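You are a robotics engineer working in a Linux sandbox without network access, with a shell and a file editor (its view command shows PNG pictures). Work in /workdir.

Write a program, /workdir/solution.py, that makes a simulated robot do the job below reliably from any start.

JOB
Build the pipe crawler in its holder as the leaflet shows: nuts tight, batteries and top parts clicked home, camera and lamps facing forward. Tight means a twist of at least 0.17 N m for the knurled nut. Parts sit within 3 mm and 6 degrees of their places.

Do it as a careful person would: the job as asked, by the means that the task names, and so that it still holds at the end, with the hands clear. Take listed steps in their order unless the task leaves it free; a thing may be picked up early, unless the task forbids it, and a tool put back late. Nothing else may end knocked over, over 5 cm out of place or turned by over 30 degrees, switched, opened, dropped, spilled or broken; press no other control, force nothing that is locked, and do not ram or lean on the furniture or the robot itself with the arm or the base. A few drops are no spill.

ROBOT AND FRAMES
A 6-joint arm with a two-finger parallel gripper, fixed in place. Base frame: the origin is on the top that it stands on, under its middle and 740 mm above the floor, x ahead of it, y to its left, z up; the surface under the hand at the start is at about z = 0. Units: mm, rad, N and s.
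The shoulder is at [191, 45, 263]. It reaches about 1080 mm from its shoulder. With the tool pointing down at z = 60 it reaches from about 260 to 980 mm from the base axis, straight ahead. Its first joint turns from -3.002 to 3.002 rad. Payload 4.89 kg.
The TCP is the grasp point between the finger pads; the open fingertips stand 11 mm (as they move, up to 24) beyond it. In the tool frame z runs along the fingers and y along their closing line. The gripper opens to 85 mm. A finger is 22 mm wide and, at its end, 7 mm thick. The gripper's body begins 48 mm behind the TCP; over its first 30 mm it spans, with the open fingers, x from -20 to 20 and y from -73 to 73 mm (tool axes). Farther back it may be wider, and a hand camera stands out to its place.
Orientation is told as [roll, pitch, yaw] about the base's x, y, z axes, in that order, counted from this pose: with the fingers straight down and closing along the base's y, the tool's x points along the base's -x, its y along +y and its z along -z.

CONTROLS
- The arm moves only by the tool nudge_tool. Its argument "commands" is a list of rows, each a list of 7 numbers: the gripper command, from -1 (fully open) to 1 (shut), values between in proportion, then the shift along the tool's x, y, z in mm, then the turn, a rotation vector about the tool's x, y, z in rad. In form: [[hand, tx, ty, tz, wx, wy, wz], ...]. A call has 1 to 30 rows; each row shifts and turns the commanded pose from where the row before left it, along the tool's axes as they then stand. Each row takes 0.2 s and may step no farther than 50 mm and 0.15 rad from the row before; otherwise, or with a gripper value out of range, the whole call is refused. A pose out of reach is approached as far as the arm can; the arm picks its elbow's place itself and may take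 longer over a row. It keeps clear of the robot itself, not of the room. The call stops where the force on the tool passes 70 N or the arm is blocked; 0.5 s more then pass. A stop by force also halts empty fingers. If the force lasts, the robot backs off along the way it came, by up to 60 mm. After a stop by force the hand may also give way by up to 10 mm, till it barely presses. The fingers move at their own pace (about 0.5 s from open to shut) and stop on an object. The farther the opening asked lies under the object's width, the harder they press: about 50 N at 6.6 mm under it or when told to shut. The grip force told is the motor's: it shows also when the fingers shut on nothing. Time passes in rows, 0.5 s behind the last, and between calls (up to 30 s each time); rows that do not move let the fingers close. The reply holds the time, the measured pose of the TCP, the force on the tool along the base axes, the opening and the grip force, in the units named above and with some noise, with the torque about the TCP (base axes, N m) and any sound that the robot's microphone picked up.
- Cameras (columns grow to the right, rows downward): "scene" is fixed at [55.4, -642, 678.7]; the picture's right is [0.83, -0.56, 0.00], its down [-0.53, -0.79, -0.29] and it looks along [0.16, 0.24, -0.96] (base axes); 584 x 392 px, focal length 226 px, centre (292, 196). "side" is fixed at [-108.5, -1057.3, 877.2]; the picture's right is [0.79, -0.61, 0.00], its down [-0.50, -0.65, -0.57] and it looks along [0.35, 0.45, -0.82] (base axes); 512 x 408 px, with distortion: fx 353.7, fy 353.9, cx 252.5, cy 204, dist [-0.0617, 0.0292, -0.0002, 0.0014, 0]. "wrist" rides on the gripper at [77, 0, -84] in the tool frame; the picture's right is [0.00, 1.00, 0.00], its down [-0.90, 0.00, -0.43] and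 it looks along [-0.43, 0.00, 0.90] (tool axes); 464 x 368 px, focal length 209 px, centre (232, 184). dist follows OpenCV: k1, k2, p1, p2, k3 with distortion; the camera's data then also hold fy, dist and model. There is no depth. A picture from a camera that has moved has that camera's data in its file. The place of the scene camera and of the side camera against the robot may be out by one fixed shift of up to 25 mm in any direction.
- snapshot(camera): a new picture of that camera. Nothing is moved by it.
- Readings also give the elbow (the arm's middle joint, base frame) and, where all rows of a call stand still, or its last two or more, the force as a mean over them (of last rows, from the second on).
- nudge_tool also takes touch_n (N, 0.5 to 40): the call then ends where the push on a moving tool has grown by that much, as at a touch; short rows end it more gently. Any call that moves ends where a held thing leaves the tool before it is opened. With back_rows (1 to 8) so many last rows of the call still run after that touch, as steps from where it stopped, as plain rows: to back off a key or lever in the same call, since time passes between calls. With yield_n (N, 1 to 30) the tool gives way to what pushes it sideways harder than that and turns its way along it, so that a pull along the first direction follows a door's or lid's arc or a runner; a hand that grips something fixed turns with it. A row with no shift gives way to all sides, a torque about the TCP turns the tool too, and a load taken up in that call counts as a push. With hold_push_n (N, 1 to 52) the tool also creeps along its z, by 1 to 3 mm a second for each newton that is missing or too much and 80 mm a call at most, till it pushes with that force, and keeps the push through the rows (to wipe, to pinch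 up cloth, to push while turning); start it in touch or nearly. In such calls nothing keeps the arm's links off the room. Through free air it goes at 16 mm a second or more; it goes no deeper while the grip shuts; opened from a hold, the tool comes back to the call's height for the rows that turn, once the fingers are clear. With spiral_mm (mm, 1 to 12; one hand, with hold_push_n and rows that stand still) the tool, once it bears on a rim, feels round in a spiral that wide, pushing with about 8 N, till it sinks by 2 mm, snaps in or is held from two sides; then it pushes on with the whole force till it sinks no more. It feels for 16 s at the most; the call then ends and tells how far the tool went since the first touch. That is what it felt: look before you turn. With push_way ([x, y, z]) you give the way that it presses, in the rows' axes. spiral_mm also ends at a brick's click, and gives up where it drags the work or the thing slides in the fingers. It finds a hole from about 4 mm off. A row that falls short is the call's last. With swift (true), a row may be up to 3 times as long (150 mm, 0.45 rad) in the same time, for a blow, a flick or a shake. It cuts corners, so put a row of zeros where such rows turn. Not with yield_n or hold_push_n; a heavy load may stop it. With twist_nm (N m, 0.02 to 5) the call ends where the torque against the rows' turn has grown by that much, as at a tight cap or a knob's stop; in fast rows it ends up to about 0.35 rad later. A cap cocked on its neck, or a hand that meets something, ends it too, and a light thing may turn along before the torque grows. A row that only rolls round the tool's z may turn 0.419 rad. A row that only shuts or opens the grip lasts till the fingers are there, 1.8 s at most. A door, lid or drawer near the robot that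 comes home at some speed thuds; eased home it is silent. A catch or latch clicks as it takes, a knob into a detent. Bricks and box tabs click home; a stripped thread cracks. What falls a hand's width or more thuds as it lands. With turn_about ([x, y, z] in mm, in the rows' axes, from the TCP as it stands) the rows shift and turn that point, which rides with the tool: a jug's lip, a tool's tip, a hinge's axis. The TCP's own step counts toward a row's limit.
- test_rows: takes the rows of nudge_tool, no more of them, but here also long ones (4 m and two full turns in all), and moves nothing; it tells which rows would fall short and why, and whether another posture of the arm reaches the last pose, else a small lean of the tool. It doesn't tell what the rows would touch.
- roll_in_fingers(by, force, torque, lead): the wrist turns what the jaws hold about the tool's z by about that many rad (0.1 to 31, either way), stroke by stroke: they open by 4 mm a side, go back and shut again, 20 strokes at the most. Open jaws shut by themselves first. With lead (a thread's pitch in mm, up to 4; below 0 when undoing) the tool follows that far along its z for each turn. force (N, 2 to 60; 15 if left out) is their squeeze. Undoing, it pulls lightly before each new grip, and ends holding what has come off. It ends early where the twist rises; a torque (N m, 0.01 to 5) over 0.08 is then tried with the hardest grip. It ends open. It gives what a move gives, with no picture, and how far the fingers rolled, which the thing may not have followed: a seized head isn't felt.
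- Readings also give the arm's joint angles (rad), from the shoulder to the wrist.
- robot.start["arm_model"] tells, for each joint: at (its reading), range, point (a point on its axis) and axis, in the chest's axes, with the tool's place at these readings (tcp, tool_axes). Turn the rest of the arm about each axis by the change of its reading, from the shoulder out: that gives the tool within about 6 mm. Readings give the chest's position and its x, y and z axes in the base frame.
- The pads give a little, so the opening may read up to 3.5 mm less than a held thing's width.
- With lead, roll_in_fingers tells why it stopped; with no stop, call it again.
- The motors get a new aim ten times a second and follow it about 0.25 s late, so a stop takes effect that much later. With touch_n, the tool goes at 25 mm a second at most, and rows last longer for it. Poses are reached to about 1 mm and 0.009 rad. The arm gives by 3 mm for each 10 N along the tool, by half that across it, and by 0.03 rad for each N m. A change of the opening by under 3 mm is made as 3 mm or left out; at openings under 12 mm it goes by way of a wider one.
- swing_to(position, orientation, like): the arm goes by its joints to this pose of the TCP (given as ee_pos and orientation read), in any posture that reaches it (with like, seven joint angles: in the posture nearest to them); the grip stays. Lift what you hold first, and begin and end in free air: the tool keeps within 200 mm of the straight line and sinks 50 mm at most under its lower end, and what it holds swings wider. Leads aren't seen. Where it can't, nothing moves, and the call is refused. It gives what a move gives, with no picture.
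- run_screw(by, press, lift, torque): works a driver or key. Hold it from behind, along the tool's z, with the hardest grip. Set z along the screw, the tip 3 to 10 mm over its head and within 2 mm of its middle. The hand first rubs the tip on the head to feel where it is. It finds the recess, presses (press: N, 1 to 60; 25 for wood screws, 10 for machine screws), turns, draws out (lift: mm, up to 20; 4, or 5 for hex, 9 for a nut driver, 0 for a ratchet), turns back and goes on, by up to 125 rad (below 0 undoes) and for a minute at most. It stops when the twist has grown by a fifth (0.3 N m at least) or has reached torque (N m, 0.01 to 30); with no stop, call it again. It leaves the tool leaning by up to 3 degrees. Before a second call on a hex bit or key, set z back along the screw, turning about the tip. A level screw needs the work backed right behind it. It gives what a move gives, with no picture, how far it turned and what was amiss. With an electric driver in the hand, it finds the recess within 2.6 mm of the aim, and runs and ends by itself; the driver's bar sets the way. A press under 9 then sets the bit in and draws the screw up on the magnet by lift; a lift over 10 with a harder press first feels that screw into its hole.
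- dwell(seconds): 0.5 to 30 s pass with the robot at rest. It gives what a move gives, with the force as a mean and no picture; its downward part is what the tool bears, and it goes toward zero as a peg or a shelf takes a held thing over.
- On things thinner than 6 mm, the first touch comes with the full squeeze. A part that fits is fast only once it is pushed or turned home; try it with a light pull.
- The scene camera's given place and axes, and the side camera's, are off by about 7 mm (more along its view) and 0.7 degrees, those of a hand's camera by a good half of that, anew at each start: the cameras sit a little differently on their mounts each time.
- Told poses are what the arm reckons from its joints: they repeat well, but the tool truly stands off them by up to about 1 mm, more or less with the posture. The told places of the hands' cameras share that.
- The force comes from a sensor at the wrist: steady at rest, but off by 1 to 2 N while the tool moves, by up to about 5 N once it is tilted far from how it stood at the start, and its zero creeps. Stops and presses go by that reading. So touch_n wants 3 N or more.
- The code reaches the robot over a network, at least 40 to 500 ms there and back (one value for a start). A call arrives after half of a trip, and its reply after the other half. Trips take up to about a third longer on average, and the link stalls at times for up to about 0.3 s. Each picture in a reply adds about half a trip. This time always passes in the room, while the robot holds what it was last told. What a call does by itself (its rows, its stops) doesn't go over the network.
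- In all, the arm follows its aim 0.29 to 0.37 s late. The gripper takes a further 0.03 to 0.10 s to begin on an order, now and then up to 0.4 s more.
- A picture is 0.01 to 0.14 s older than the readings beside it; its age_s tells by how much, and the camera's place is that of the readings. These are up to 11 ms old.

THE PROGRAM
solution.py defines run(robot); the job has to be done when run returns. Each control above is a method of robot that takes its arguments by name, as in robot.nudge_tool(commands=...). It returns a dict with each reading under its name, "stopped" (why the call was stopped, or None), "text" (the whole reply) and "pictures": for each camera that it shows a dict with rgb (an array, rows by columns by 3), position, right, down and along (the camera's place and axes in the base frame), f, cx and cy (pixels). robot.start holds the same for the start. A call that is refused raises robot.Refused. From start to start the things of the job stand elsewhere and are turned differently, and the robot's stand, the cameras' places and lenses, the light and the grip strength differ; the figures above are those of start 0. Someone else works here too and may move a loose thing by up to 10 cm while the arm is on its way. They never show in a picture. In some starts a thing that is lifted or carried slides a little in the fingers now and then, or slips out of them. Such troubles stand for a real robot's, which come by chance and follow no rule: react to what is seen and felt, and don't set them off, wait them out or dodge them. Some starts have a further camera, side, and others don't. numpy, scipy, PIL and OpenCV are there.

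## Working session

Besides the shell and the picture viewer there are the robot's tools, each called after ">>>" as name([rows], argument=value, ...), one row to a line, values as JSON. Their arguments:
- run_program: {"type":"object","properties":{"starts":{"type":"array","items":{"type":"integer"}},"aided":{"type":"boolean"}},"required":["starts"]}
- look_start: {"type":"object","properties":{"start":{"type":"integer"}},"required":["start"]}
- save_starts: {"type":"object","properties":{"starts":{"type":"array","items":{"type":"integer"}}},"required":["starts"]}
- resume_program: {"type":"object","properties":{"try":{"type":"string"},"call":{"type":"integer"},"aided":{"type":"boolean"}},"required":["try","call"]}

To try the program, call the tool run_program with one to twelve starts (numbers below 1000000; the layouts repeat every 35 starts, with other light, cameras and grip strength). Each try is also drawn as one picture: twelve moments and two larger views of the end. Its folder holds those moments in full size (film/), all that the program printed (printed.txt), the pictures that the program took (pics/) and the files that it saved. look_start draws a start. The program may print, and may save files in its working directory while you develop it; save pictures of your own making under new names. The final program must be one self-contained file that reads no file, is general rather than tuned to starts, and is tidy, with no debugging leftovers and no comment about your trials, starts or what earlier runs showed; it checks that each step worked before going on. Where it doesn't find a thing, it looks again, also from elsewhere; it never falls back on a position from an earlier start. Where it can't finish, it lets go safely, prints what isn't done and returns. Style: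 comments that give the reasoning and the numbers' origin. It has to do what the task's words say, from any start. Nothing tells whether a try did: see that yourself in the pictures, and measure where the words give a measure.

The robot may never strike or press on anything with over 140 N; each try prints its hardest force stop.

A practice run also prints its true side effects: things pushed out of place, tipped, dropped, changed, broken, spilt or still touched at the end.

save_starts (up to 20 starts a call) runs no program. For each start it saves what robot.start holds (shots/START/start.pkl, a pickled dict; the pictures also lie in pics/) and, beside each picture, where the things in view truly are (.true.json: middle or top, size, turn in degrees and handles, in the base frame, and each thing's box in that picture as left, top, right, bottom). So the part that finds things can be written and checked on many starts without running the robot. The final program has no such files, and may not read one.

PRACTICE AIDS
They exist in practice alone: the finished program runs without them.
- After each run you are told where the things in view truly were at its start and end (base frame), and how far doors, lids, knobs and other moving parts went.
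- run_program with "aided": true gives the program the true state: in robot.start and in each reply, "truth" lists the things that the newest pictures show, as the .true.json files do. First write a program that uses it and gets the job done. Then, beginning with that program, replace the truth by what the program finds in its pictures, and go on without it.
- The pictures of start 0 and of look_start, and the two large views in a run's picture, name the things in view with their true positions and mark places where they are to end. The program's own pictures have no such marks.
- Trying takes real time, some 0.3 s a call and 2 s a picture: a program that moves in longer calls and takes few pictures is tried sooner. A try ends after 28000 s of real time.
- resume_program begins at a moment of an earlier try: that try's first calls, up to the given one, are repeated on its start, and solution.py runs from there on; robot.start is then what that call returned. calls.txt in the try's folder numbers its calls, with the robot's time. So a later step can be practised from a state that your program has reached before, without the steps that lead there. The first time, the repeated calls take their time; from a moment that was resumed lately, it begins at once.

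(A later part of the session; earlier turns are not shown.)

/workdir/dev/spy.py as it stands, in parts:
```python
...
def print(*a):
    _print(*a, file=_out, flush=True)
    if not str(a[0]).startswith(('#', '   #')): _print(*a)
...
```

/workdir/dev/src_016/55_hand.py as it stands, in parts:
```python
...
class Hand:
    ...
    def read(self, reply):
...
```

>>> run_program(starts=[197,198,199,200,201,202,203,204,205,206,207,208], aided=true)

```text
start 197: the program ran to its end; ended at 1323 s after 392 calls; force stops 0; side effects: none; picture: runs/017_start197/film.png
truly, at the start (base frame, mm): wheel axle middle [429.0, -61.0, 33.0], turned -138.0 degrees; wheel axle middle [329.0, 113.0, 33.0], turned -31.0 degrees; gear motor middle [355.0, -167.0, 19.0], turned -121.0 degrees; crawler cover middle [919.0, -211.0, 18.0], turned 48.0 degrees; battery pack middle [581.0, -109.0, 12.0], turned 48.0 degrees; knurled nut middle [436.0, -296.0, 8.0], turned 100.0 degrees; battery pack middle [455.0, 30.0, 12.0], turned 66.0 degrees; knurled nut middle [500.0, -267.0, 8.0], turned 124.0 degrees; camera mast middle [632.0, -677.0, 12.0], turned -175.0 degrees; camera head middle [563.0, -365.0, 16.0], turned -169.0 degrees; head lamp middle [829.0, -425.0, 10.0], turned 48.0 degrees; head lamp middle [832.0, -504.0, 10.0], turned 160.0 degrees; stub antenna middle [920.0, -502.0, 8.0], turned 38.0 degrees; crawler hull middle [629.0, -247.0, 52.0], turned -45.0 degrees; crawler leaflet middle [740.0, 62.0, 133.0], turned -48.0 degrees
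truly, at the end (base frame, mm): wheel axle middle [574.0, -190.0, 38.0], turned 135.0 degrees; wheel axle middle [686.0, -301.0, 38.0], turned -45.0 degrees; gear motor middle [629.0, -247.0, 46.0], turned -45.0 degrees; crawler cover middle [629.0, -246.0, 61.0], turned -45.0 degrees; battery pack middle [603.0, -221.0, 46.0], turned -44.0 degrees; knurled nut middle [672.0, -289.0, 78.0], turned 131.0 degrees; battery pack middle [656.0, -273.0, 46.0], turned -45.0 degrees; knurled nut middle [587.0, -204.0, 78.0], turned 119.0 degrees; camera mast middle [629.0, -246.0, 95.0], turned -45.0 degrees; camera head middle [631.0, -248.0, 131.0], turned -45.0 degrees; head lamp middle [685.0, -326.0, 85.0], turned -46.0 degrees; head lamp middle [708.0, -304.0, 85.0], turned -45.0 degrees; stub antenna middle [563.0, -180.0, 99.0], turned -46.0 degrees; crawler hull middle [629.0, -247.0, 52.0], turned -45.0 degrees; crawler leaflet middle [740.0, 62.0, 133.0], turned -48.0 degrees
antenna: something is in the way
the crawler is built
cpu 80 pics 89

start 198: the program ran to its end; ended at 1314 s after 349 calls; force stops 0; side effects: none; picture: runs/017_start198/film.png
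truly, at the start (base frame, mm): wheel axle middle [734.0, -363.0, 33.0], turned 55.0 degrees; wheel axle middle [619.0, -47.0, 33.0], turned 10.0 degrees; gear motor middle [431.0, -416.0, 19.0], turned 103.0 degrees; crawler cover middle [291.0, -514.0, 18.0], turned -72.0 degrees; battery pack middle [668.0, -265.0, 12.0], turned -163.0 degrees; knurled nut middle [589.0, -199.0, 8.0], turned -43.0 degrees; battery pack middle [743.0, -173.0, 12.0], turned 94.0 degrees; knurled nut middle [420.0, -160.0, 8.0], turned -119.0 degrees; camera mast middle [208.0, -202.0, 12.0], turned 168.0 degrees; camera head middle [290.0, -309.0, 16.0], turned 25.0 degrees; head lamp middle [210.0, -332.0, 10.0], turned -136.0 degrees; head lamp middle [30.0, -334.0, 10.0], turned 164.0 degrees; stub antenna middle [354.0, -176.0, 8.0], turned 65.0 degrees; crawler hull middle [480.0, -270.0, 52.0], turned 180.0 degrees
truly, at the end (base frame, mm): wheel axle middle [559.0, -270.0, 38.0], turned -179.0 degrees; wheel axle middle [401.0, -271.0, 38.0], turned 1.0 degrees; gear motor middle [480.0, -270.0, 46.0], turned 1.0 degrees; crawler cover middle [480.0, -270.0, 62.0], turned -180.0 degrees; battery pack middle [517.0, -270.0, 46.0], turned 1.0 degrees; knurled nut middle [540.0, -270.0, 79.0], turned -106.0 degrees; battery pack middle [443.0, -271.0, 46.0], turned -180.0 degrees; knurled nut middle [420.0, -271.0, 79.0], turned 9.0 degrees; camera mast middle [480.0, -270.0, 95.0], turned 0.0 degrees; camera head middle [477.0, -270.0, 131.0], turned -180.0 degrees; head lamp middle [384.0, -255.0, 85.0], turned -180.0 degrees; head lamp middle [384.0, -287.0, 85.0], turned -179.0 degrees; stub antenna middle [574.0, -270.0, 99.0], turned 1.0 degrees; crawler hull middle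 [480.0, -270.0, 52.0], turned -180.0 degrees; crawler leaflet middle [719.0, -563.0, 133.0], turned -179.0 degrees
the crawler is built
cpu 77 pics 79

start 199: the program ran to its end; ended at 1497 s after 457 calls; force stops 0; side effects: none; picture: runs/017_start199/film.png
truly, at the start (base frame, mm): wheel axle middle [404.0, -153.0, 33.0], turned 173.0 degrees; wheel axle middle [346.0, -484.0, 33.0], turned 69.0 degrees; gear motor middle [402.0, -14.0, 19.0], turned 155.0 degrees; crawler cover middle [906.0, -584.0, 18.0], turned -106.0 degrees; battery pack middle [715.0, -338.0, 12.0], turned -116.0 degrees; knurled nut middle [766.0, -435.0, 8.0], turned -153.0 degrees; battery pack middle [239.0, -315.0, 12.0], turned 143.0 degrees; knurled nut middle [408.0, -381.0, 8.0], turned -82.0 degrees; camera mast middle [670.0, -777.0, 12.0], turned 28.0 degrees; camera head middle [546.0, -549.0, 16.0], turned -104.0 degrees; head lamp middle [466.0, -414.0, 10.0], turned -84.0 degrees; head lamp middle [588.0, -436.0, 10.0], turned 173.0 degrees; stub antenna middle [564.0, -721.0, 8.0], turned -56.0 degrees
truly, at the end (base frame, mm): wheel axle middle [503.0, -260.0, 38.0], turned 135.0 degrees; wheel axle middle [616.0, -372.0, 38.0], turned 135.0 degrees; gear motor middle [559.0, -317.0, 46.0], turned -45.0 degrees; crawler cover middle [559.0, -318.0, 61.0], turned -45.0 degrees; battery pack middle [533.0, -291.0, 46.0], turned -44.0 degrees; knurled nut middle [601.0, -360.0, 78.0], turned -139.0 degrees; battery pack middle [585.0, -343.0, 46.0], turned 136.0 degrees; knurled nut middle [516.0, -275.0, 78.0], turned -79.0 degrees; camera mast middle [559.0, -318.0, 95.0], turned -45.0 degrees; camera head middle [561.0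, -320.0, 131.0], turned -45.0 degrees; head lamp middle [639.0, -374.0, 85.0], turned -45.0 degrees; head lamp middle [616.0, -397.0, 85.0], turned -45.0 degrees; stub antenna middle [493.0, -252.0, 99.0], turned -134.0 degrees; crawler hull middle [559.0, -317.0, 52.0], turned -45.0 degrees; crawler leaflet middle [683.0, -56.0, 133.0], turned -51.0 degrees
gear motor: it slipped from the grip
battery pack: it slipped from the grip
battery pack: it slipped from the grip
the crawler is built
cpu 124 pics 113

start 200: the program ran to its end; ended at 1228 s after 376 calls; force stops 0; side effects: none; picture: runs/017_start200/film.png
truly, at the start (base frame, mm): wheel axle middle [443.0, -334.0, 33.0], turned 91.0 degrees; wheel axle middle [365.0, -204.0, 33.0], turned 99.0 degrees; gear motor middle [489.0, -138.0, 19.0], turned -53.0 degrees; crawler cover middle [897.0, -201.0, 18.0], turned 152.0 degrees; battery pack middle [730.0, -195.0, 12.0], turned -1.0 degrees; knurled nut middle [882.0, -505.0, 8.0], turned -179.0 degrees; battery pack middle [464.0, -2.0, 12.0], turned -7.0 degrees; knurled nut middle [799.0, -565.0, 8.0], turned 60.0 degrees; camera mast middle [826.0, -447.0, 12.0], turned 116.0 degrees; camera head middle [674.0, -666.0, 16.0], turned -178.0 degrees; head lamp middle [737.0, -533.0, 10.0], turned -94.0 degrees; head lamp middle [942.0, -540.0, 10.0], turned 59.0 degrees; stub antenna middle [690.0, -395.0, 8.0], turned 141.0 degrees; crawler hull middle [629.0, -247.0, 52.0], turned -45.0 degrees
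truly, at the end (base frame, mm): wheel axle middle [573.0, -192.0, 38.0], turned 135.0 degrees; wheel axle middle [684.0, -305.0, 38.0], turned 134.0 degrees; gear motor middle [630.0, -248.0, 46.0], turned -45.0 degrees; crawler cover middle [630.0, -248.0, 61.0], turned -45.0 degrees; battery pack middle [604.0, -221.0, 46.0], turned -46.0 degrees; knurled nut middle [672.0, -290.0, 78.0], turned 177.0 degrees; battery pack middle [656.0, -274.0, 46.0], turned -45.0 degrees; knurled nut middle [587.0, -205.0, 78.0], turned 84.0 degrees; camera mast middle [630.0, -248.0, 95.0], turned -45.0 degrees; camera head middle [631.0, -250.0, 131.0], turned -46.0 degrees; head lamp middle [686.0, -328.0, 85.0], turned -46.0 degrees; head lamp middle [709.0, -306.0, 85.0], turned -45.0 degrees; stub antenna middle [564.0, -181.0, 99.0], turned -45.0 degrees; crawler hull middle [630.0, -248.0, 52.0], turned -45.0 degrees; crawler leaflet middle [699.0, 92.0, 133.0], turned -47.0 degrees
the crawler is built
cpu 72 pics 83

start 201: the program ran to its end; ended at 1263 s after 370 calls; force stops 0; side effects: none; picture: runs/017_start201/film.png
truly, at the start (base frame, mm): wheel axle middle [428.0, -161.0, 33.0], turned -38.0 degrees; wheel axle middle [503.0, -436.0, 33.0], turned 95.0 degrees; gear motor middle [519.0, -84.0, 19.0], turned 72.0 degrees; crawler cover middle [913.0, -346.0, 18.0], turned -65.0 degrees; battery pack middle [320.0, -297.0, 12.0], turned 48.0 degrees; knurled nut middle [711.0, -239.0, 8.0], turned -97.0 degrees; battery pack middle [455.0, -336.0, 12.0], turned 91.0 degrees; knurled nut middle [698.0, -420.0, 8.0], turned 56.0 degrees; camera mast middle [556.0, -612.0, 12.0], turned 52.0 degrees; camera head middle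 [622.0, -140.0, 16.0], turned 131.0 degrees; head lamp middle [781.0, -266.0, 10.0], turned -146.0 degrees; head lamp middle [766.0, -455.0, 10.0], turned 103.0 degrees; stub antenna middle [590.0, -495.0, 8.0], turned 87.0 degrees; crawler hull middle [594.0, -283.0, 52.0], turned -45.0 degrees
truly, at the end (base frame, mm): wheel axle middle [539.0, -227.0, 38.0], turned -45.0 degrees; wheel axle middle [651.0, -340.0, 38.0], turned 135.0 degrees; gear motor middle [595.0, -282.0, 46.0], turned 135.0 degrees; crawler cover middle [596.0, -283.0, 61.0], turned -45.0 degrees; battery pack middle [621.0, -309.0, 46.0], turned -45.0 degrees; knurled nut middle [552.0, -240.0, 78.0], turned -99.0 degrees; battery pack middle [569.0, -257.0, 46.0], turned 135.0 degrees; knurled nut middle [637.0, -325.0, 78.0], turned 22.0 degrees; camera mast middle [596.0, -283.0, 95.0], turned -45.0 degrees; camera head middle [598.0, -284.0, 131.0], turned -45.0 degrees; head lamp middle [675.0, -339.0, 85.0], turned -45.0 degrees; head lamp middle [653.0, -362.0, 85.0], turned -44.0 degrees; stub antenna middle [529.0, -216.0, 99.0], turned -45.0 degrees; crawler hull middle [595.0, -283.0, 52.0], turned -45.0 degrees; crawler leaflet middle [710.0, 42.0, 133.0], turned -44.0 degrees
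gear motor: it slipped from the grip
the crawler is built
cpu 84 pics 89

start 202: the program ran to its end; ended at 1370 s after 360 calls; force stops 0; side effects: none; picture: runs/017_start202/film.png
truly, at the start (base frame, mm): wheel axle middle [484.0, -34.0, 33.0], turned -125.0 degrees; wheel axle middle [632.0, -65.0, 33.0], turned -109.0 degrees; gear motor middle [489.0, 113.0, 19.0], turned -50.0 degrees; crawler cover middle [926.0, -321.0, 18.0], turned -37.0 degrees; battery pack middle [711.0, -132.0, 12.0], turned -61.0 degrees; knurled nut middle [853.0, -545.0, 8.0], turned -49.0 degrees; battery pack middle [802.0, -177.0, 12.0], turned -73.0 degrees; knurled nut middle [962.0, -459.0, 8.0], turned -129.0 degrees; camera mast middle [763.0, -536.0, 12.0], turned -174.0 degrees; camera head middle [517.0, -350.0, 16.0], turned 44.0 degrees; head lamp middle [613.0, -484.0, 10.0], turned -25.0 degrees; head lamp middle [877.0, -445.0, 10.0], turned 168.0 degrees; stub antenna middle [705.0, -409.0, 8.0], turned 147.0 degrees; crawler leaflet middle [767.0, 65.0, 133.0], turned -43.0 degrees; sanding block middle [467.0, 410.0, 15.0], turned -33.0 degrees
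truly, at the end (base frame, mm): wheel axle middle [685.0, -305.0, 38.0], turned 135.0 degrees; wheel axle middle [573.0, -193.0, 38.0], turned -46.0 degrees; gear motor middle [629.0, -248.0, 46.0], turned -45.0 degrees; crawler cover middle [629.0, -247.0, 61.0], turned -45.0 degrees; battery pack middle [604.0, -222.0, 46.0], turned -46.0 degrees; knurled nut middle [587.0, -205.0, 78.0], turned -92.0 degrees; battery pack middle [656.0, -274.0, 46.0], turned -46.0 degrees; knurled nut middle [672.0, -291.0, 78.0], turned 129.0 degrees; camera mast middle [629.0, -247.0, 95.0], turned 135.0 degrees; camera head middle [631.0, -249.0, 131.0], turned -45.0 degrees; head lamp middle [686.0, -326.0, 85.0], turned -45.0 degrees; head lamp middle [709.0, -303.0, 85.0], turned -44.0 degrees; stub antenna middle [562.0, -181.0, 99.0], turned -45.0 degrees; crawler hull middle [630.0, -248.0, 52.0], turned -45.0 degrees; crawler leaflet middle [767.0, 65.0, 133.0], turned -43.0 degrees
the crawler is built
cpu 77 pics 81

start 203: the program ran to its end; ended at 1597 s after 473 calls; force stops 0; side effects: none; picture: runs/017_start203/film.png
truly, at the start (base frame, mm): wheel axle middle [483.0, -410.0, 33.0], turned 105.0 degrees; wheel axle middle [318.0, -22.0, 33.0], turned 84.0 degrees; gear motor middle [565.0, -118.0, 19.0], turned 123.0 degrees; crawler cover middle [760.0, -159.0, 18.0], turned 45.0 degrees; battery pack middle [464.0, -118.0, 12.0], turned -114.0 degrees; knurled nut middle [636.0, -418.0, 8.0], turned -78.0 degrees; battery pack middle [462.0, -29.0, 12.0], turned 21.0 degrees; knurled nut middle [680.0, -446.0, 8.0], turned 120.0 degrees; camera mast middle [657.0, -520.0, 12.0], turned 108.0 degrees; camera head middle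 [800.0, -452.0, 16.0], turned 81.0 degrees; head lamp middle [572.0, -517.0, 10.0], turned 35.0 degrees; head lamp middle [608.0, -472.0, 10.0], turned 80.0 degrees; stub antenna middle [621.0, -632.0, 8.0], turned -162.0 degrees; crawler hull middle [559.0, -247.0, 52.0], turned -45.0 degrees; crawler leaflet middle [552.0, 134.0, 133.0], turned -48.0 degrees
truly, at the end (base frame, mm): wheel axle middle [502.0, -193.0, 38.0], turned 135.0 degrees; wheel axle middle [615.0, -304.0, 38.0], turned 136.0 degrees; gear motor middle [559.0, -248.0, 46.0], turned 136.0 degrees; crawler cover middle [559.0, -248.0, 61.0], turned -45.0 degrees; battery pack middle [532.0, -222.0, 46.0], turned -44.0 degrees; knurled nut middle [516.0, -206.0, 78.0], turned -63.0 degrees; battery pack middle [586.0, -273.0, 46.0], turned 136.0 degrees; knurled nut middle [602.0, -289.0, 78.0], turned 125.0 degrees; camera mast middle [559.0, -248.0, 95.0], turned -135.0 degrees; camera head middle [561.0, -249.0, 131.0], turned -45.0 degrees; head lamp middle [639.0, -304.0, 85.0], turned -45.0 degrees; head lamp middle [616.0, -326.0, 85.0], turned -45.0 degrees; stub antenna middle [492.0, -182.0, 99.0], turned -45.0 degrees; crawler hull middle [559.0, -248.0, 52.0], turned -44.0 degrees; crawler leaflet middle [552.0, 134.0, 133.0], turned -48.0 degrees
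wheel axle: it does not go in
wheel axle: something is in the way
camera head: it slipped from the grip
head lamp: the fingers missed it
head lamp: the fingers missed it
the crawler is built
cpu 126 pics 115

start 204: the program ran to its end; ended at 1546 s after 435 calls; force stops 0; side effects: none; picture: runs/017_start204/film.png
truly, at the start (base frame, mm): wheel axle middle [351.0, 60.0, 33.0], turned 66.0 degrees; wheel axle middle [311.0, -264.0, 33.0], turned 175.0 degrees; gear motor middle [503.0, -91.0, 19.0], turned -160.0 degrees; crawler cover middle [799.0, -205.0, 18.0], turned -106.0 degrees; battery pack middle [494.0, -361.0, 12.0], turned -96.0 degrees; knurled nut middle [639.0, -382.0, 8.0], turned -146.0 degrees; battery pack middle [598.0, -125.0, 12.0], turned -105.0 degrees; knurled nut middle [658.0, -438.0, 8.0], turned -173.0 degrees; camera mast middle [649.0, -708.0, 12.0], turned -129.0 degrees; camera head middle [765.0, -527.0, 16.0], turned 56.0 degrees; head lamp middle [813.0, -392.0, 10.0], turned 104.0 degrees; head lamp middle [840.0, -627.0, 10.0], turned 66.0 degrees; stub antenna middle [885.0, -414.0, 8.0], turned 109.0 degrees; crawler hull middle [559.0, -247.0, 52.0], turned -45.0 degrees
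truly, at the end (base frame, mm): wheel axle middle [616.0, -303.0, 38.0], turned -46.0 degrees; wheel axle middle [503.0, -191.0, 38.0], turned 135.0 degrees; gear motor middle [559.0, -247.0, 46.0], turned -45.0 degrees; crawler cover middle [560.0, -248.0, 61.0], turned -44.0 degrees; battery pack middle [585.0, -274.0, 46.0], turned -45.0 degrees; knurled nut middle [517.0, -205.0, 78.0], turned 177.0 degrees; battery pack middle [533.0, -221.0, 46.0], turned -44.0 degrees; knurled nut middle [602.0, -290.0, 78.0], turned 173.0 degrees; camera mast middle [560.0, -248.0, 95.0], turned -135.0 degrees; camera head middle [562.0, -250.0, 131.0], turned -45.0 degrees; head lamp middle [617.0, -326.0, 85.0], turned -45.0 degrees; head lamp middle [640.0, -303.0, 85.0], turned -44.0 degrees; stub antenna middle [493.0, -182.0, 99.0], turned -44.0 degrees; crawler hull middle [559.0, -247.0, 52.0], turned -45.0 degrees; crawler leaflet middle [629.0, 98.0, 133.0], turned -42.0 degrees
wheel axle: it does not go in
cover: it slipped from the grip
the crawler is built
cpu 98 pics 103

start 205: the program ran to its end; ended at 1507 s after 465 calls; force stops 0; side effects: none; picture: runs/017_start205/film.png
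truly, at the start (base frame, mm): wheel axle middle [486.0, -221.0, 33.0], turned 52.0 degrees; wheel axle middle [349.0, -23.0, 33.0], turned -6.0 degrees; gear motor middle [442.0, -123.0, 19.0], turned -173.0 degrees; crawler cover middle [850.0, -218.0, 18.0], turned -43.0 degrees; battery pack middle [520.0, 55.0, 12.0], turned -140.0 degrees; knurled nut middle [909.0, -430.0, 8.0], turned 70.0 degrees; battery pack middle [460.0, -331.0, 12.0], turned -5.0 degrees; knurled nut middle [809.0, -486.0, 8.0], turned 132.0 degrees; camera mast middle [704.0, -435.0, 12.0], turned 73.0 degrees; camera head middle [961.0, -381.0, 16.0], turned 136.0 degrees; head lamp middle [750.0, -579.0, 10.0], turned -112.0 degrees; head lamp middle [724.0, -636.0, 10.0], turned -104.0 degrees; stub antenna middle [556.0, -370.0, 8.0], turned 37.0 degrees
truly, at the end (base frame, mm): wheel axle middle [572.0, -192.0, 38.0], turned 136.0 degrees; wheel axle middle [686.0, -302.0, 38.0], turned -44.0 degrees; gear motor middle [629.0, -247.0, 46.0], turned -44.0 degrees; crawler cover middle [628.0, -248.0, 61.0], turned -44.0 degrees; battery pack middle [656.0, -273.0, 46.0], turned 136.0 degrees; knurled nut middle [672.0, -289.0, 78.0], turned 50.0 degrees; battery pack middle [603.0, -222.0, 46.0], turned -44.0 degrees; knurled nut middle [586.0, -206.0, 78.0], turned 132.0 degrees; camera mast middle [628.0, -248.0, 95.0], turned -44.0 degrees; camera head middle [630.0, -250.0, 131.0], turned -44.0 degrees; head lamp middle [686.0, -326.0, 85.0], turned -43.0 degrees; head lamp middle [709.0, -303.0, 85.0], turned -45.0 degrees; stub antenna middle [561.0, -183.0, 99.0], turned -134.0 degrees; crawler hull middle [629.0, -247.0, 52.0], turned -44.0 degrees; crawler leaflet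 middle [674.0, 120.0, 133.0], turned -50.0 degrees
gear motor: the fingers missed it
battery pack: it slipped from the grip
camera head: it slipped from the grip
the crawler is built
cpu 106 pics 115

start 206: the program ran to its end; ended at 1187 s after 339 calls; force stops 0; side effects: none; picture: runs/017_start206/film.png
truly, at the start (base frame, mm): wheel axle middle [445.0, -331.0, 33.0], turned 45.0 degrees; wheel axle middle [149.0, -325.0, 33.0], turned -59.0 degrees; gear motor middle [348.0, -296.0, 19.0], turned -30.0 degrees; crawler cover middle [782.0, -516.0, 18.0], turned 77.0 degrees; battery pack middle [602.0, -467.0, 12.0], turned 60.0 degrees; knurled nut middle [498.0, -668.0, 8.0], turned -25.0 degrees; battery pack middle [249.0, -578.0, 12.0], turned 143.0 degrees; knurled nut middle [548.0, -425.0, 8.0], turned 83.0 degrees; camera mast middle [390.0, -572.0, 12.0], turned 86.0 degrees; camera head middle [355.0, -511.0, 17.0], turned -57.0 degrees; head lamp middle [444.0, -871.0, 10.0], turned -158.0 degrees; head lamp middle [713.0, -690.0, 10.0], turned -135.0 degrees; stub antenna middle [553.0, -755.0, 8.0], turned 175.0 degrees; crawler hull middle [417.0, -459.0, 52.0], turned -45.0 degrees; crawler leaflet middle [502.0, -148.0, 133.0], turned -44.0 degrees
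truly, at the end (base frame, mm): wheel axle middle [362.0, -403.0, 38.0], turned 135.0 degrees; wheel axle middle [472.0, -515.0, 38.0], turned -45.0 degrees; gear motor middle [416.0, -459.0, 46.0], turned -45.0 degrees; crawler cover middle [416.0, -459.0, 61.0], turned -45.0 degrees; battery pack middle [443.0, -486.0, 46.0], turned -45.0 degrees; knurled nut middle [459.0, -502.0, 78.0], turned -36.0 degrees; battery pack middle [391.0, -433.0, 46.0], turned 136.0 degrees; knurled nut middle [374.0, -417.0, 78.0], turned 57.0 degrees; camera mast middle [416.0, -459.0, 95.0], turned -135.0 degrees; camera head middle [418.0, -461.0, 131.0], turned -45.0 degrees; head lamp middle [495.0, -516.0, 85.0], turned -45.0 degrees; head lamp middle [472.0, -539.0, 85.0], turned -45.0 degrees; stub antenna middle [350.0, -392.0, 99.0], turned -45.0 degrees; crawler hull middle [417.0, -459.0, 52.0], turned -45.0 degrees; crawler leaflet middle [502.0, -148.0, 133.0], turned -44.0 degrees
the crawler is built
cpu 70 pics 82

start 207: the program ran to its end; ended at 1259 s after 351 calls; force stops 0; side effects: none; picture: runs/017_start207/film.png
truly, at the start (base frame, mm): wheel axle middle [368.0, -219.0, 33.0], turned 159.0 degrees; wheel axle middle [363.0, -9.0, 33.0], turned -30.0 degrees; gear motor middle [523.0, -30.0, 19.0], turned -60.0 degrees; crawler cover middle [904.0, -312.0, 18.0], turned -40.0 degrees; battery pack middle [479.0, -342.0, 12.0], turned -171.0 degrees; knurled nut middle [495.0, -461.0, 8.0], turned 63.0 degrees; battery pack middle [600.0, -403.0, 12.0], turned 44.0 degrees; knurled nut middle [762.0, -428.0, 8.0], turned -149.0 degrees; camera mast middle [744.0, -297.0, 12.0], turned 126.0 degrees; camera head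 middle [837.0, -615.0, 16.0], turned -21.0 degrees; head lamp middle [580.0, -556.0, 10.0], turned 138.0 degrees; head lamp middle [756.0, -162.0, 10.0], turned -111.0 degrees; stub antenna middle [738.0, -583.0, 8.0], turned -53.0 degrees; crawler hull middle [594.0, -283.0, 52.0], turned -45.0 degrees
truly, at the end (base frame, mm): wheel axle middle [538.0, -228.0, 38.0], turned 135.0 degrees; wheel axle middle [651.0, -339.0, 38.0], turned -44.0 degrees; gear motor middle [594.0, -283.0, 46.0], turned -45.0 degrees; crawler cover middle [595.0, -283.0, 61.0], turned -44.0 degrees; battery pack middle [568.0, -257.0, 46.0], turned 136.0 degrees; knurled nut middle [552.0, -241.0, 78.0], turned 88.0 degrees; battery pack middle [621.0, -309.0, 46.0], turned 135.0 degrees; knurled nut middle [637.0, -325.0, 78.0], turned -142.0 degrees; camera mast middle [595.0, -283.0, 95.0], turned -134.0 degrees; camera head middle [597.0, -284.0, 132.0], turned -44.0 degrees; head lamp middle [653.0, -361.0, 85.0], turned -45.0 degrees; head lamp middle [675.0, -339.0, 85.0], turned -46.0 degrees; stub antenna middle [528.0, -217.0, 99.0], turned 135.0 degrees; crawler hull middle [595.0, -283.0, 52.0], turned -44.0 degrees; crawler leaflet middle [662.0, 94.0, 133.0], turned -43.0 degrees
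the crawler is built
cpu 76 pics 81

start 208: the program ran to its end; ended at 1272 s after 376 calls; force stops 0; side effects: none; picture: runs/017_start208/film.png
truly, at the start (base frame, mm): wheel axle middle [169.0, -366.0, 33.0], turned 161.0 degrees; wheel axle middle [321.0, -474.0, 33.0], turned -159.0 degrees; gear motor middle [268.0, -209.0, 19.0], turned -161.0 degrees; crawler cover middle [785.0, -565.0, 18.0], turned 46.0 degrees; battery pack middle [431.0, -573.0, 12.0], turned 135.0 degrees; knurled nut middle [516.0, -750.0, 8.0], turned -111.0 degrees; battery pack middle [458.0, -189.0, 12.0], turned -146.0 degrees; knurled nut middle [552.0, -525.0, 8.0], turned 135.0 degrees; camera mast middle [807.0, -711.0, 12.0], turned -57.0 degrees; camera head middle [694.0, -418.0, 16.0], turned 98.0 degrees; head lamp middle [412.0, -701.0, 10.0], turned -153.0 degrees; head lamp middle [596.0, -330.0, 10.0], turned 71.0 degrees; stub antenna middle [633.0, -469.0, 8.0], turned 37.0 degrees; crawler hull middle [488.0, -389.0, 52.0], turned -45.0 degrees; crawler leaflet middle [549.0, -38.0, 133.0], turned -47.0 degrees
truly, at the end (base frame, mm): wheel axle middle [543.0, -444.0, 38.0], turned 136.0 degrees; wheel axle middle [430.0, -333.0, 38.0], turned -45.0 degrees; gear motor middle [488.0, -389.0, 46.0], turned 135.0 degrees; crawler cover middle [487.0, -389.0, 61.0], turned -45.0 degrees; battery pack middle [514.0, -415.0, 46.0], turned -45.0 degrees; knurled nut middle [530.0, -431.0, 78.0], turned -128.0 degrees; battery pack middle [461.0, -363.0, 46.0], turned -45.0 degrees; knurled nut middle [445.0, -347.0, 78.0], turned 146.0 degrees; camera mast middle [487.0, -389.0, 95.0], turned -134.0 degrees; camera head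 middle [488.0, -391.0, 131.0], turned -45.0 degrees; head lamp middle [566.0, -445.0, 85.0], turned -44.0 degrees; head lamp middle [544.0, -468.0, 85.0], turned -45.0 degrees; stub antenna middle [420.0, -323.0, 99.0], turned -44.0 degrees; crawler hull middle [487.0, -389.0, 52.0], turned -44.0 degrees; crawler leaflet middle [549.0, -38.0, 133.0], turned -47.0 degrees
wheel axle: something is in the way
the crawler is built
cpu 85 pics 93
```

```bash
cd /workdir; for r in runs/017_*; do echo $r $(grep -c snap $r/log.txt) $(grep -c "rose to the torque" $r/log.txt) $(grep verdict $r/log.txt | cut -c22-); grep -h "SLID\|carry.*!!" $r/log.txt; done; echo; grep -n -B12 -A22 "axle: it does not go in" runs/017_start203/log.txt | cut -c1-200
```

```text
runs/017_start197 7 2 hull z 52.0 axle 1.4/0.0/0/0 axle 2.2/0.0/0/0 motor 0.0/0.5/0/0 pack 0.2/0.4/0/1 pack 0.9/0.4/0/0 cover 1.0/-0.4/0/0 nut 0.7/-1.6/0/0 nut 0.7/-1.6/0/0 mast 1.0/-0.7/0/0 head 0.8/-1.0/0/0 antenna 1.3/-0.8/0/1 lamp 0.6/-0.8/0/1 lamp 0.5/-0.8/0/0
runs/017_start198 7 2 hull z 52.0 axle 0.0/0.0/0/1 axle 1.0/0.0/0/1 motor 0.0/0.5/0/1 pack 0.0/0.4/0/1 pack 1.0/0.4/0/0 cover 0.0/0.6/0/0 nut 0.0/-0.6/0/0 nut 1.0/-0.6/0/0 mast 0.0/-0.7/0/0 head 0.6/-1.0/1/0 antenna 1.0/-0.8/0/1 lamp 1.0/-0.8/0/0 lamp 1.0/-0.8/0/1
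runs/017_start199 7 2 hull z 52.0 axle 1.1/0.0/0/0 axle 1.4/0.0/0/0 motor 0.0/0.5/0/0 pack 0.2/0.4/0/1 pack 0.2/0.4/0/1 cover 1.0/-0.4/0/0 nut 0.7/-1.6/0/0 nut 0.7/-1.6/0/0 mast 1.0/-0.7/0/0 head 1.3/-1.0/0/0 antenna 0.8/-0.8/0/1 lamp 0.9/-0.8/0/0 lamp 0.9/-0.8/0/0
#252 t=641 carry  err [-0.1  1.   4.8] 1deg tilt 0/1 z 142 !! 
#354 t=1221 carry  err [0.1 1.3 5.6] 1deg tilt 0/1 z 211 !! 
runs/017_start200 7 2 hull z 52.0 axle 1.1/0.0/0/0 axle 2.2/0.0/0/1 motor 0.0/0.5/0/0 pack 0.9/0.4/0/1 pack 0.2/0.4/0/0 cover 0.0/-0.4/0/0 nut 0.8/-1.6/0/0 nut 0.6/-1.6/0/0 mast 0.0/-0.7/0/0 head 0.8/-1.0/0/1 antenna 1.3/-0.8/0/0 lamp 1.0/-0.8/0/1 lamp 1.4/-0.8/0/0
runs/017_start201 7 2 hull z 52.0 axle 0.2/0.0/0/0 axle 1.1/0.0/0/0 motor 1.0/0.5/0/0 pack 0.2/0.4/0/0 pack 0.2/0.4/0/0 cover 1.0/-0.4/0/0 nut 0.8/-1.6/0/0 nut 0.6/-1.6/0/0 mast 1.0/-0.7/0/0 head 1.5/-1.0/0/0 antenna 1.3/-0.8/0/0 lamp 1.4/-0.8/0/1 lamp 1.0/-0.8/0/0
#166 t=414 carry  err [-1.2  1.1  4.1] 1deg tilt 0/0 z 143 !! 
runs/017_start202 7 2 hull z 52.0 axle 1.4/0.0/0/1 axle 1.4/0.0/0/0 motor 1.0/0.5/0/0 pack 0.2/0.4/0/1 pack 0.2/0.4/0/1 cover 1.4/-0.4/0/0 nut 0.8/-1.6/0/0 nut 0.7/-1.6/0/0 mast 1.4/-0.7/0/0 head 1.0/-1.0/0/0 antenna 2.6/-0.8/0/0 lamp 1.3/-0.8/0/0 lamp 1.6/-0.8/0/1
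runs/017_start203 7 2 hull z 52.0 axle 0.2/0.0/0/1 axle 1.4/0.0/0/0 motor 0.0/0.5/0/0 pack 0.5/0.4/0/0 pack 0.8/0.4/0/0 cover 0.0/-0.4/0/1 nut 0.4/-1.6/0/0 nut 0.7/-1.6/0/0 mast 0.0/-0.7/0/1 head 0.7/-1.0/2/1 antenna 1.4/-0.8/0/1 lamp 1.0/-0.8/0/1 lamp 0.8/-0.8/0/1
#49 t=138 carry  err [-0.5 -1.4  5.7] 1deg tilt 0/1 z 112 !! 
runs/017_start204 7 2 hull z 52.0 axle 0.2/0.0/0/0 axle 1.1/0.0/0/1 motor 0.0/0.5/0/0 pack 0.2/0.4/0/1 pack 0.9/0.4/0/0 cover 1.4/-0.4/0/1 nut 0.6/-1.6/0/0 nut 0.8/-1.6/0/0 mast 1.4/-0.7/0/0 head 1.8/-1.0/0/0 antenna 0.8/-0.8/0/1 lamp 1.4/-0.8/0/0 lamp 1.9/-0.8/0/1
#69 t=194 carry  err [ 0.4 -1.1  5.9] 0deg tilt 0/0 z 116 !! 
#79 t=229 carry SLID 6 err [-0.1  0.8  0.7] 1deg tilt 0/1 z 112 
#218 t=603 carry  err [-0.2  0.   5.8] 0deg tilt 0/0 z 141 !! 
#333 t=1244 carry  err [-0.5  1.1  4.2] 1deg tilt 0/1 z 214 !! 
runs/017_start205 7 2 hull z 52.0 axle 0.2/0.0/0/0 axle 0.2/0.0/0/0 motor 0.0/0.5/0/0 pack 0.9/0.4/0/0 pack 0.5/0.4/0/0 cover 1.4/-0.4/0/0 nut 0.7/-1.6/0/0 nut 0.4/-1.6/0/0 mast 1.4/-0.7/0/0 head 1.5/-1.0/0/0 antenna 1.3/-0.8/0/0 lamp 1.2/-0.8/0/1 lamp 0.8/-0.8/0/1
#41 t=110 carry  err [ 0.4 -0.7  3.5] 0deg tilt 0/0 z 120 !! 
#431 t=1407 carry  err [0.1 1.2 3.7] 0deg tilt 0/0 z 167 !! 
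runs/017_start206 7 2 hull z 52.0 axle 0.9/0.0/0/0 axle 0.9/0.0/0/0 motor 1.0/0.5/0/0 pack 0.2/0.4/0/1 pack 0.9/0.4/0/0 cover 1.0/-0.4/0/0 nut 0.7/-1.6/0/0 nut 0.7/-1.6/0/0 mast 1.0/-0.7/0/0 head 0.8/-1.0/2/0 antenna 1.8/-0.8/0/0 lamp 1.8/-0.8/0/0 lamp 1.3/-0.8/0/0
runs/017_start207 7 2 hull z 52.0 axle 0.2/0.0/0/1 axle 1.4/0.0/0/0 motor 1.0/0.5/0/1 pack 0.5/0.4/0/0 pack 0.7/0.4/0/1 cover 0.0/-0.4/0/0 nut 0.4/-1.6/0/0 nut 1.2/-1.6/0/0 mast 0.0/-0.7/0/0 head 0.7/0.0/2/0 antenna 1.4/-0.8/0/1 lamp 0.2/-0.8/0/1 lamp 0.8/-0.8/0/2
runs/017_start208 7 2 hull z 52.0 axle 1.1/0.0/0/1 axle 0.8/0.0/0/0 motor 1.0/0.5/0/1 pack 0.7/0.4/0/1 pack 0.5/0.4/0/1 cover 0.0/-0.4/0/1 nut 1.2/-1.6/0/0 nut 0.4/-1.6/0/0 mast 0.0/-0.7/0/0 head 0.8/-1.0/1/1 antenna 1.4/-0.8/0/0 lamp 1.2/-0.8/0/1 lamp 1.4/-0.8/0/0

2-#9 t=17 find_surroundings [0.3, 0.71, 0.66] [array([-281.,  170.]), array([-281.,  170.]), array([549., 315.])] 
3-#18 t=38 calibrate [ 3.8  2.3 -1.6] [0.1 0.1 0.1] hull [ 0.3 -1.6 -0. ] [ 0.1 -0.1 -0.1] 
4-#32 t=60 name_parts 7 axle 0.77 axle 0.75 motor 0.75 pack 0.81 pack 0.74 cover 0.85 nut 0.83 nut 0.82 mast 0.67 head 0.77 antenna 0.81 lamp 0.73 (err [-2.9 -0.9  2. ] 90deg tilt 90/90 z 10 !!) lamp 
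5-#34 t=93 locate wheel axle [0.74, 0.75] True err [-0.2 -0.9  0.1] 0deg tilt 0/0 z 33 
6-   #36 clasp gap 16.7 lean 0 force 52.7
7-#37 t=103 take seat  gap 16.7 of 16  r 589  
8-#39 t=105 measure_crawler [ 0.1 -0.1  0. ] [ 0.  -0.  -0.2] 
9-#39 t=105 carry  err [ 1.1 -1.5  0. ] 0deg tilt 0/0 z 123 
10-   #41 nudg {touch_: 4} d=[-0.5 -0.3  6.2] F=[0.3, -0.2, 1.0] gap=17.3 stopped in row 15: TOUCH
11-   #42 nudg {hold_p: 10} d=[-0.5 -0.5  6.1] F=[-1.4, 0.9, 8.9] gap=17.3 
12-   #44 nudg {hold_p: 12, spiral: 3} d=[ 2.7 -1.2  6.1] F=[-0.2, 0.2, 0.5] gap=17.3 went: [2.8, -0.6, 0.0] | stopped in row 5: SANK
13-   #45 nudg {hold_p: 12, spiral: 6} d=[-0.7  0.7  6.1] F=[0.1, 0.7, 1.0] gap=17.3 went: [-3.2, 1.9, -0.1] | stopped in row 5: SANK
14:wheel axle: it does not go in
15-   #46 clasp gap 17.3 lean 1 force 52.0
16-#49 t=138 carry  err [-0.5 -1.4  5.7] 1deg tilt 0/1 z 112 !! 
17-#53 t=148 recover 
18-#64 t=174 study wheel axle [ 394. -434.   29.] [0.35, 0.78, 0.78, 0.8] err [-0.7 -1.5 -0.5] 1deg tilt 0/1 z 34 
19-#64 t=174 find wheel axle err [-0.7 -1.5 -0.5] 1deg tilt 0/1 z 34 [ 435. -437.   34.] 
20-#66 t=178 locate wheel axle [0.73, 0.72] True err [-0.5 -1.9 -0.4] 1deg tilt 0/1 z 34 
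21-   #67 nudg {touch_: 8} d=[ 1.2 -1.6 22.1] F=[0.1, 0.3, 2.2] gap=38.4 stopped in row 17: TOUCH
22-wheel axle: something is in the way
23-#69 t=186 recover 
24-#80 t=211 study wheel axle [ 376. -515.   29.] [0.37, 0.8, 0.8, 0.81] err [-0.2 -1.1 -0.4] 0deg tilt 0/60 z 34 
25-#80 t=211 find wheel axle err [-0.2 -1.1 -0.4] 0deg tilt 0/60 z 34 [ 412. -494.   34.] 
26-#82 t=214 locate wheel axle [0.76, 0.75] True err [-0.5 -1.6 -0.2] 0deg tilt 0/60 z 34 
27-   #84 clasp gap 17.3 lean 0 force 53.0
28-#85 t=223 take seat  gap 17.3 of 16  r 607  
29-#87 t=226 measure_crawler [-0.2 -0.4 -0. ] [-0.  -0.  -0.1] 
30-#87 t=226 carry  err [ 0.3 -1.3  0.3] 0deg tilt 0/60 z 123 
31-   #89 nudg {touch_: 4} d=[-0.2  0.3  7.9] F=[0.6, -0.6, -1.6] gap=17.3 stopped in row 15: TOUCH
32-   #90 nudg {hold_p: 10} d=[0.  0.3 0.5] F=[0.0, -0.8, 7.6] gap=17.3 
33-#97 t=250 in_seat wheel axle 2 0.72 True [-0.9 -1.1  0.6] [0.1 0.4 0.3] err [ 1.2 -1.3 -0.1] 0deg tilt 0/60 z 38 
34-#100 t=260 locate wheel axle [0.75, 0.75] True err [-0.5 -1.4  0. ] 0deg tilt 0/0 z 33 
35-   #102 clasp gap 17.3 lean 70 force 52.5
36-#103 t=269 take move  gap 17.3 of 16  r 259  
```

```bash
cd /workdir; grep -n -B10 -A14 "axle: it does not go in" runs/017_start204/log.txt | cut -c1-200; echo; grep -n -B6 -A8 "in the way" runs/017_start197/log.txt runs/017_start208/log.txt -h | cut -c1-200; echo;  grep -n -B4 -A6 "fingers missed" runs/017_start203/log.txt | cut -c1-200
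```

```text
11-#62 t=176 in_seat wheel axle 2 0.56 True [ 0.4  0.2 -0.1] [-0.2  0.2 -0.2] err [ 1.1 -0.4  0. ] 0deg tilt 0/0 z 38 
12-#64 t=180 locate wheel axle [0.72, 0.73] True err [ 1.2  0.3 -0. ] 0deg tilt 0/0 z 33 
13-   #66 clasp gap 16.7 lean 0 force 60.8
14-#67 t=190 take seat  gap 16.7 of 16  r 298  
15-#69 t=194 measure_crawler [-0.   0.8  0.1] [ 0.  -0.   0.1] 
16-#69 t=194 carry  err [ 0.4 -1.1  5.9] 0deg tilt 0/0 z 116 !! 
17-   #71 nudg {touch_: 4} d=[1.  0.4 6.3] F=[-0.1, -0.2, 0.3] gap=17.1 stopped in row 15: TOUCH
18-   #72 nudg {hold_p: 10} d=[1.  0.5 6.3] F=[-2.4, 1.9, 9.5] gap=17.1 
19-   #74 nudg {hold_p: 12, spiral: 3} d=[2.9 1.4 6.4] F=[0.4, -1.1, 0.9] gap=17.1 went: [1.7, 0.8, 0.0] | stopped in row 5: SANK
20-   #75 nudg {hold_p: 12, spiral: 6} d=[-2.   0.9  6.1] F=[0.5, -0.8, 0.0] gap=17.1 went: [-4.5, -0.8, -0.1] | stopped in row 5: SANK
21:wheel axle: it does not go in
22-   #76 clasp gap 17.1 lean 1 force 60.7
23-#79 t=229 carry SLID 6 err [-0.1  0.8  0.7] 1deg tilt 0/1 z 112 
24-#83 t=240 recover 
25-#93 t=264 study wheel axle [425.  48.  29.] [0.71, 0.71, 0.18, 0.76] err [ 0.5 -0.3 -0.7] 2deg tilt 1/2 z 34 
26-#93 t=264 find wheel axle err [ 0.5 -0.3 -0.7] 2deg tilt 1/2 z 34 [459.  23.  33.] 
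27-#95 t=269 locate wheel axle [0.72, 0.73] True err [ 0.5  0.6 -0.6] 2deg tilt 0/2 z 34 
28-   #97 clasp gap 16.7 lean 0 force 60.9
29-#98 t=278 take seat  gap 16.7 of 16  r 400  
30-#100 t=283 measure_crawler [-0.6 -0.8  0. ] [ 0.  0. -0.] 
31-#100 t=283 carry  err [ 0.9 -0.5  1.2] 3deg tilt 0/3 z 122 
32-   #102 nudg {touch_: 4} d=[0.5 0.1 0.3] F=[0.0, 0.4, 0.2] gap=16.7 stopped in row 19: TOUCH
33-#108 t=306 in_seat wheel axle 2 0.60 True [-0.2 -1.2 -0.2] [-0.7  0.3 -0.2] err [-0.4 -0.4  0.2] 3deg tilt 0/3 z 38 
34-#110 t=313 locate gear motor [0.58, 0.59] True err [ 0.7  0.2 -0.3] 1deg tilt 0/0 z 19 
35-   #112 clasp gap 34.1 lean 0 force 61.6

114-#272 t=992 measure_crawler [ 0.1 -0.6  0.1] [0.  0.  0.5] 
115-#272 t=992 carry  err [-0.5  0.1  0.2] 1deg tilt 0/1 z 217 
116-   #274 nudg {touch_: 4} d=[-0.3 -0.4  7.3] F=[-0.8, 0.6, 1.0] gap=32.0 stopped in row 8: TOUCH
117-   #275 nudg {hold_p: 50, spiral: 3} d=[-0.9 -0.5 -1.3] F=[0.0, 0.1, 0.9] gap=32.0 went: [0.1, -0.1, -7.5] | heard: snap | stopped in row 5: SANK
118-#279 t=1010 locate antenna [0.81, 0.81] True err [0.1 0.5 1. ] 0deg tilt 98/98 z 8 
119-   #282 nudg {touch_: 8} d=[ 867.4 -412.3   48. ] F=[-1.0, 0.3, 3.7] gap=0.0 stopped in row 28: TOUCH
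120:antenna: something is in the way
121-   #283 clasp gap 0.0 lean 30 force 35.6
122-#284 t=1027 recover 
123-#295 t=1051 study antenna [ 881. -403.   16.] [0.81, 0.4, 0.84] err [-0.  -0.4  0.8] 1deg tilt 97/98 z 8 
124-#295 t=1051 find antenna err [-0.  -0.4  0.8] 1deg tilt 97/98 z 8 [ 897. -403.    9.] 
125-#297 t=1055 locate antenna [0.78, 0.78] True err [ 0.1 -0.4  0.8] 1deg tilt 97/98 z 8 
126-   #299 clasp gap 22.0 lean 7 force 47.5
127-#300 t=1064 take move  gap 22.0 of 21.8  r 905  
128-#302 t=1068 carry  err [ 0.8 -0.1  0.5] 1deg tilt 98/98 z 93 
--
9-#58 t=146 measure_crawler [ 0.  -0.3  0. ] [ 0.   0.  -0.1] 
10-#58 t=146 carry  err [ 0.2 -0.1  0.9] 0deg tilt 0/0 z 122 
11-   #60 nudg {touch_: 4} d=[ 0.4 -0.1  0.5] F=[0.2, -0.1, 0.9] gap=16.7 stopped in row 19: TOUCH
12-#66 t=166 in_seat wheel axle 2 0.65 True [ 0.5  0.6 -0.2] [-0.3  0.  -0.2] err [ 0.4 -0.3 -0. ] 0deg tilt 0/0 z 38 
13-#68 t=174 locate wheel axle [0.73, 0.72] True err [-0.3  0.   0.1] 0deg tilt 0/0 z 33 
14-   #69 nudg {touch_: 8} d=[ 155.3 -403.5   89.3] F=[-0.5, 1.2, 2.2] gap=38.4 stopped in row 16: TOUCH
15:wheel axle: something is in the way
16-#71 t=182 recover 
17-#81 t=203 study wheel axle [ 143. -438.   29.] [0.74, 0.74, 0.78] err [-0.8 -0.7 -0.7] 3deg tilt 0/132 z 34 
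18-#81 t=203 find wheel axle err [-0.8 -0.7 -0.7] 3deg tilt 0/132 z 34 [ 152. -472.   33.] 
19-#83 t=211 locate wheel axle [0.72, 0.71] True err [-0.8 -0.3 -0.7] 3deg tilt 0/132 z 34 
20-   #85 clasp gap 16.7 lean 0 force 55.7
21-#86 t=219 take seat  gap 16.7 of 16  r 480  
22-#88 t=224 measure_crawler [-0.4  0.3  0. ] [-0.   0.   0.1] 
23-#88 t=224 carry  err [-0.1 -0.2 -0.4] 4deg tilt 0/131 z 122 

160-   #373 nudg {hold_p: 50, spiral: 3} d=[ 0.6  1.2 -4.2] F=[-1.7, -0.4, 0.5] gap=22.1 went: [0.0, 0.4, -7.9] | heard: snap | stopped in row 5: SANK
161-#377 t=1320 locate head lamp [0.57, 0.62] True err [-1.8 -3.4  2. ] 90deg tilt 90/90 z 10 !! 
162-#379 t=1324 locate head lamp [0.63, 0.61] True err [-1.9 -3.2  1.9] 90deg tilt 90/90 z 10 !! 
163-   #381 clasp gap 24.1 lean 35 force 53.0
164:head lamp: the fingers missed it
165-#383 t=1335 recover 
166-#394 t=1368 study head lamp [ 608. -479.   10.] [0.74, 0.31, 0.35, 0.0, 0.82] err [-0.8 -1.   0.2] 0deg tilt 90/90 z 10 cpu 3
167-#394 t=1368 find head lamp err [-0.8 -1.   0.2] 0deg tilt 90/90 z 10 [ 606. -476.   10.] cpu 11
168-#396 t=1374 locate head lamp [0.54, 0.56] True err [-1.3 -0.9  0.2] 0deg tilt 90/90 z 10 
169-   #398 clasp gap 24.1 lean 21 force 52.9
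170-#399 t=1384 take move  gap 24.1 of 24  r 713  
--
177-   #414 nudg {touch_: 4} d=[-0.8  0.1  6.4] F=[-0.4, -1.2, 0.2] gap=24.1 stopped in row 9: TOUCH
178-   #415 nudg {hold_p: 50, spiral: 3} d=[ 2.1  2.6 -1.9] F=[-0.9, -0.8, 2.7] gap=24.1 went: [2.8, 2.5, -8.1] | heard: snap | stopped in row 5: SANK
179-#419 t=1444 locate head lamp [0.74, 0.75] True err [-2.3 -1.4  1.9] 90deg tilt 90/90 z 10 
180-   #421 clasp gap 24.1 lean 0 force 52.1
181:head lamp: the fingers missed it
182-#423 t=1456 recover 
183-#433 t=1484 study head lamp [ 559. -509.   72.] [0.79, 0.34, 0.0, 0.79, 0.8] err [-0.6 -1.5 -0. ] 0deg tilt 90/90 z 10 cpu 3
184-#433 t=1484 find head lamp err [-0.6 -1.5 -0. ] 0deg tilt 90/90 z 10 [ 569. -520.   10.] cpu 12
185-#435 t=1492 locate head lamp [0.81, 0.81] True err [-0.5 -2.  -0.1] 0deg tilt 90/90 z 10 
186-   #437 clasp gap 24.1 lean 14 force 53.3
187-#438 t=1502 take move  gap 24.1 of 24  r 714  
```

```bash
cd /workdir; python3 - <<'EOF'
import glob,re
for f in sorted(glob.glob('runs/01[3467]_*/log.txt')):
    L=open(f).read().split('\n')
    for i,l in enumerate(L):
        if 'slipped' in l and not l.startswith(('#',' ')):
            prev=[x for x in L[:i] if x.startswith('#')][-1]
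            nxt=next((x for x in L[i:] if ' find ' in x),'')
            st=next((x for x in L[i:] if ' recover' in x),'')
            print(f[5:17],l.split(':')[0],'| prev',prev[:44],'| rec',st[:14],'| found',nxt.split('deg')[-1][:52])
EOF
```

```text
014_start107 knurled nut | prev #221 t=742 take seat  gap 23.6 of 25.4 lean  | rec #224 t=748 rec | found  tilt 70/0 z 8 [ 515. -257.    9.] cpu 52
014_start109 camera mast | prev #222 t=940 locate camera mast [0.58, 0.59] T | rec #227 t=953 rec | found  tilt 101/101 z 12 [ 714. -688.   12.] cpu 15
014_start112 battery pack | prev #134 t=334 take move  gap 36.0 of 35.8 lean  | rec #137 t=340 rec | found  tilt 90/90 z 12 [473. 136.  12.] cpu 4
014_start112 camera mast | prev #242 t=920 locate camera mast [0.53, 0.53] T | rec #247 t=932 rec | found  tilt 100/101 z 12 [ 874. -541.   13.] cpu 16
016_start186 wheel axle | prev #56 t=164 take seat  gap 16.8 of 16  r 347   | rec #59 t=169 reco | found  tilt 0/18 z 34 [ 451. -210.   33.] cpu 6
016_start189 camera head | prev #288 t=1061 take seat  gap 31.9 of 32  r 395 | rec #291 t=1067 re | found  tilt 0/0 z 20 [ 389. -315.   20.] cpu 5
016_start190 wheel axle | prev #77 t=199 take seat  gap 17.2 of 16  r 499   | rec #80 t=204 reco | found  tilt 0/22 z 34 [ 405. -395.   33.] cpu 4
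016_start190 battery pack | prev #138 t=344 take move  gap 36.0 of 35.8  r 48 | rec #141 t=350 rec | found  tilt 90/90 z 12 [ 312. -515.   12.] cpu 4
016_start192 battery pack | prev #36 t=94 locate battery pack [0.76, 0.77] Tr | rec #41 t=106 reco | found  tilt 90/90 z 12 [713. -91.  12.] cpu 4
016_start192 battery pack | prev #132 t=327 locate battery pack [0.65, 0.64]  | rec #137 t=338 rec | found  tilt 0/0 z 18 [698. -99.  19.] cpu 4
016_start192 antenna | prev #308 t=1054 take move  gap 22.1 of 21.8  r 3 | rec #312 t=1066 re | found  tilt 98/98 z 8 [661.  34.   9.] 
016_start193 battery pack | prev #226 t=517 take move  gap 35.9 of 35.8  r 62 | rec #229 t=522 rec | found  tilt 90/90 z 12 [ 648. -268.   12.] cpu 4
016_start195 gear motor | prev #53 t=140 locate gear motor [0.74, 0.74] Tru | rec #58 t=152 reco | found  tilt 0/0 z 33 [ 522. -204.   33.] cpu 6
016_start196 battery pack | prev #131 t=362 take move  gap 35.9 of 35.8  r 41 | rec #135 t=373 rec | found  tilt 0/0 z 19 [489.  23.  18.] cpu 4
016_start196 battery pack | prev #148 t=407 locate battery pack [0.78, 0.76]  | rec #153 t=421 rec | found  tilt 90/90 z 12 [434.  68.  12.] cpu 4
017_start199 gear motor | prev #92 t=227 locate gear motor [0.56, 0.56] Tru | rec #97 t=240 reco | found  tilt 0/0 z 19 [425. -21.  19.] cpu 20
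017_start199 battery pack | prev #127 t=326 locate battery pack [0.7, 0.7] Tr | rec #132 t=338 rec | found  tilt 90/90 z 12 [ 750. -313.   12.] cpu 3
017_start199 battery pack | prev #156 t=396 locate battery pack [0.77, 0.77]  | rec #161 t=407 rec | found  tilt 90/90 z 18 [ 687. -267.   18.] cpu 3
017_start201 gear motor | prev #81 t=204 locate gear motor [0.71, 0.7] True | rec #86 t=215 reco | found  tilt 0/0 z 19 [518. -84.  19.] cpu 4
017_start203 camera head | prev #302 t=1115 locate camera head [0.76, 0.74]  | rec #307 t=1129 re | found  tilt 90/90 z 16 [ 789. -328.   16.] cpu 6
017_start204 cover | prev #195 t=539 locate cover [0.79, 0.78] True er | rec #200 t=553 rec | found  tilt 0/0 z 18 [ 789. -202.   17.] cpu 7
017_start205 battery pack | prev #113 t=288 take move  gap 35.8 of 35.8  r 53 | rec #116 t=296 rec | found  tilt 90/90 z 12 [ 513. -501.   12.] 
017_start205 camera head | prev #286 t=1015 locate camera head [0.71, 0.72]  | rec #291 t=1028 re | found  tilt 180/180 z 20 [1018. -422.   20.] cpu 5
```

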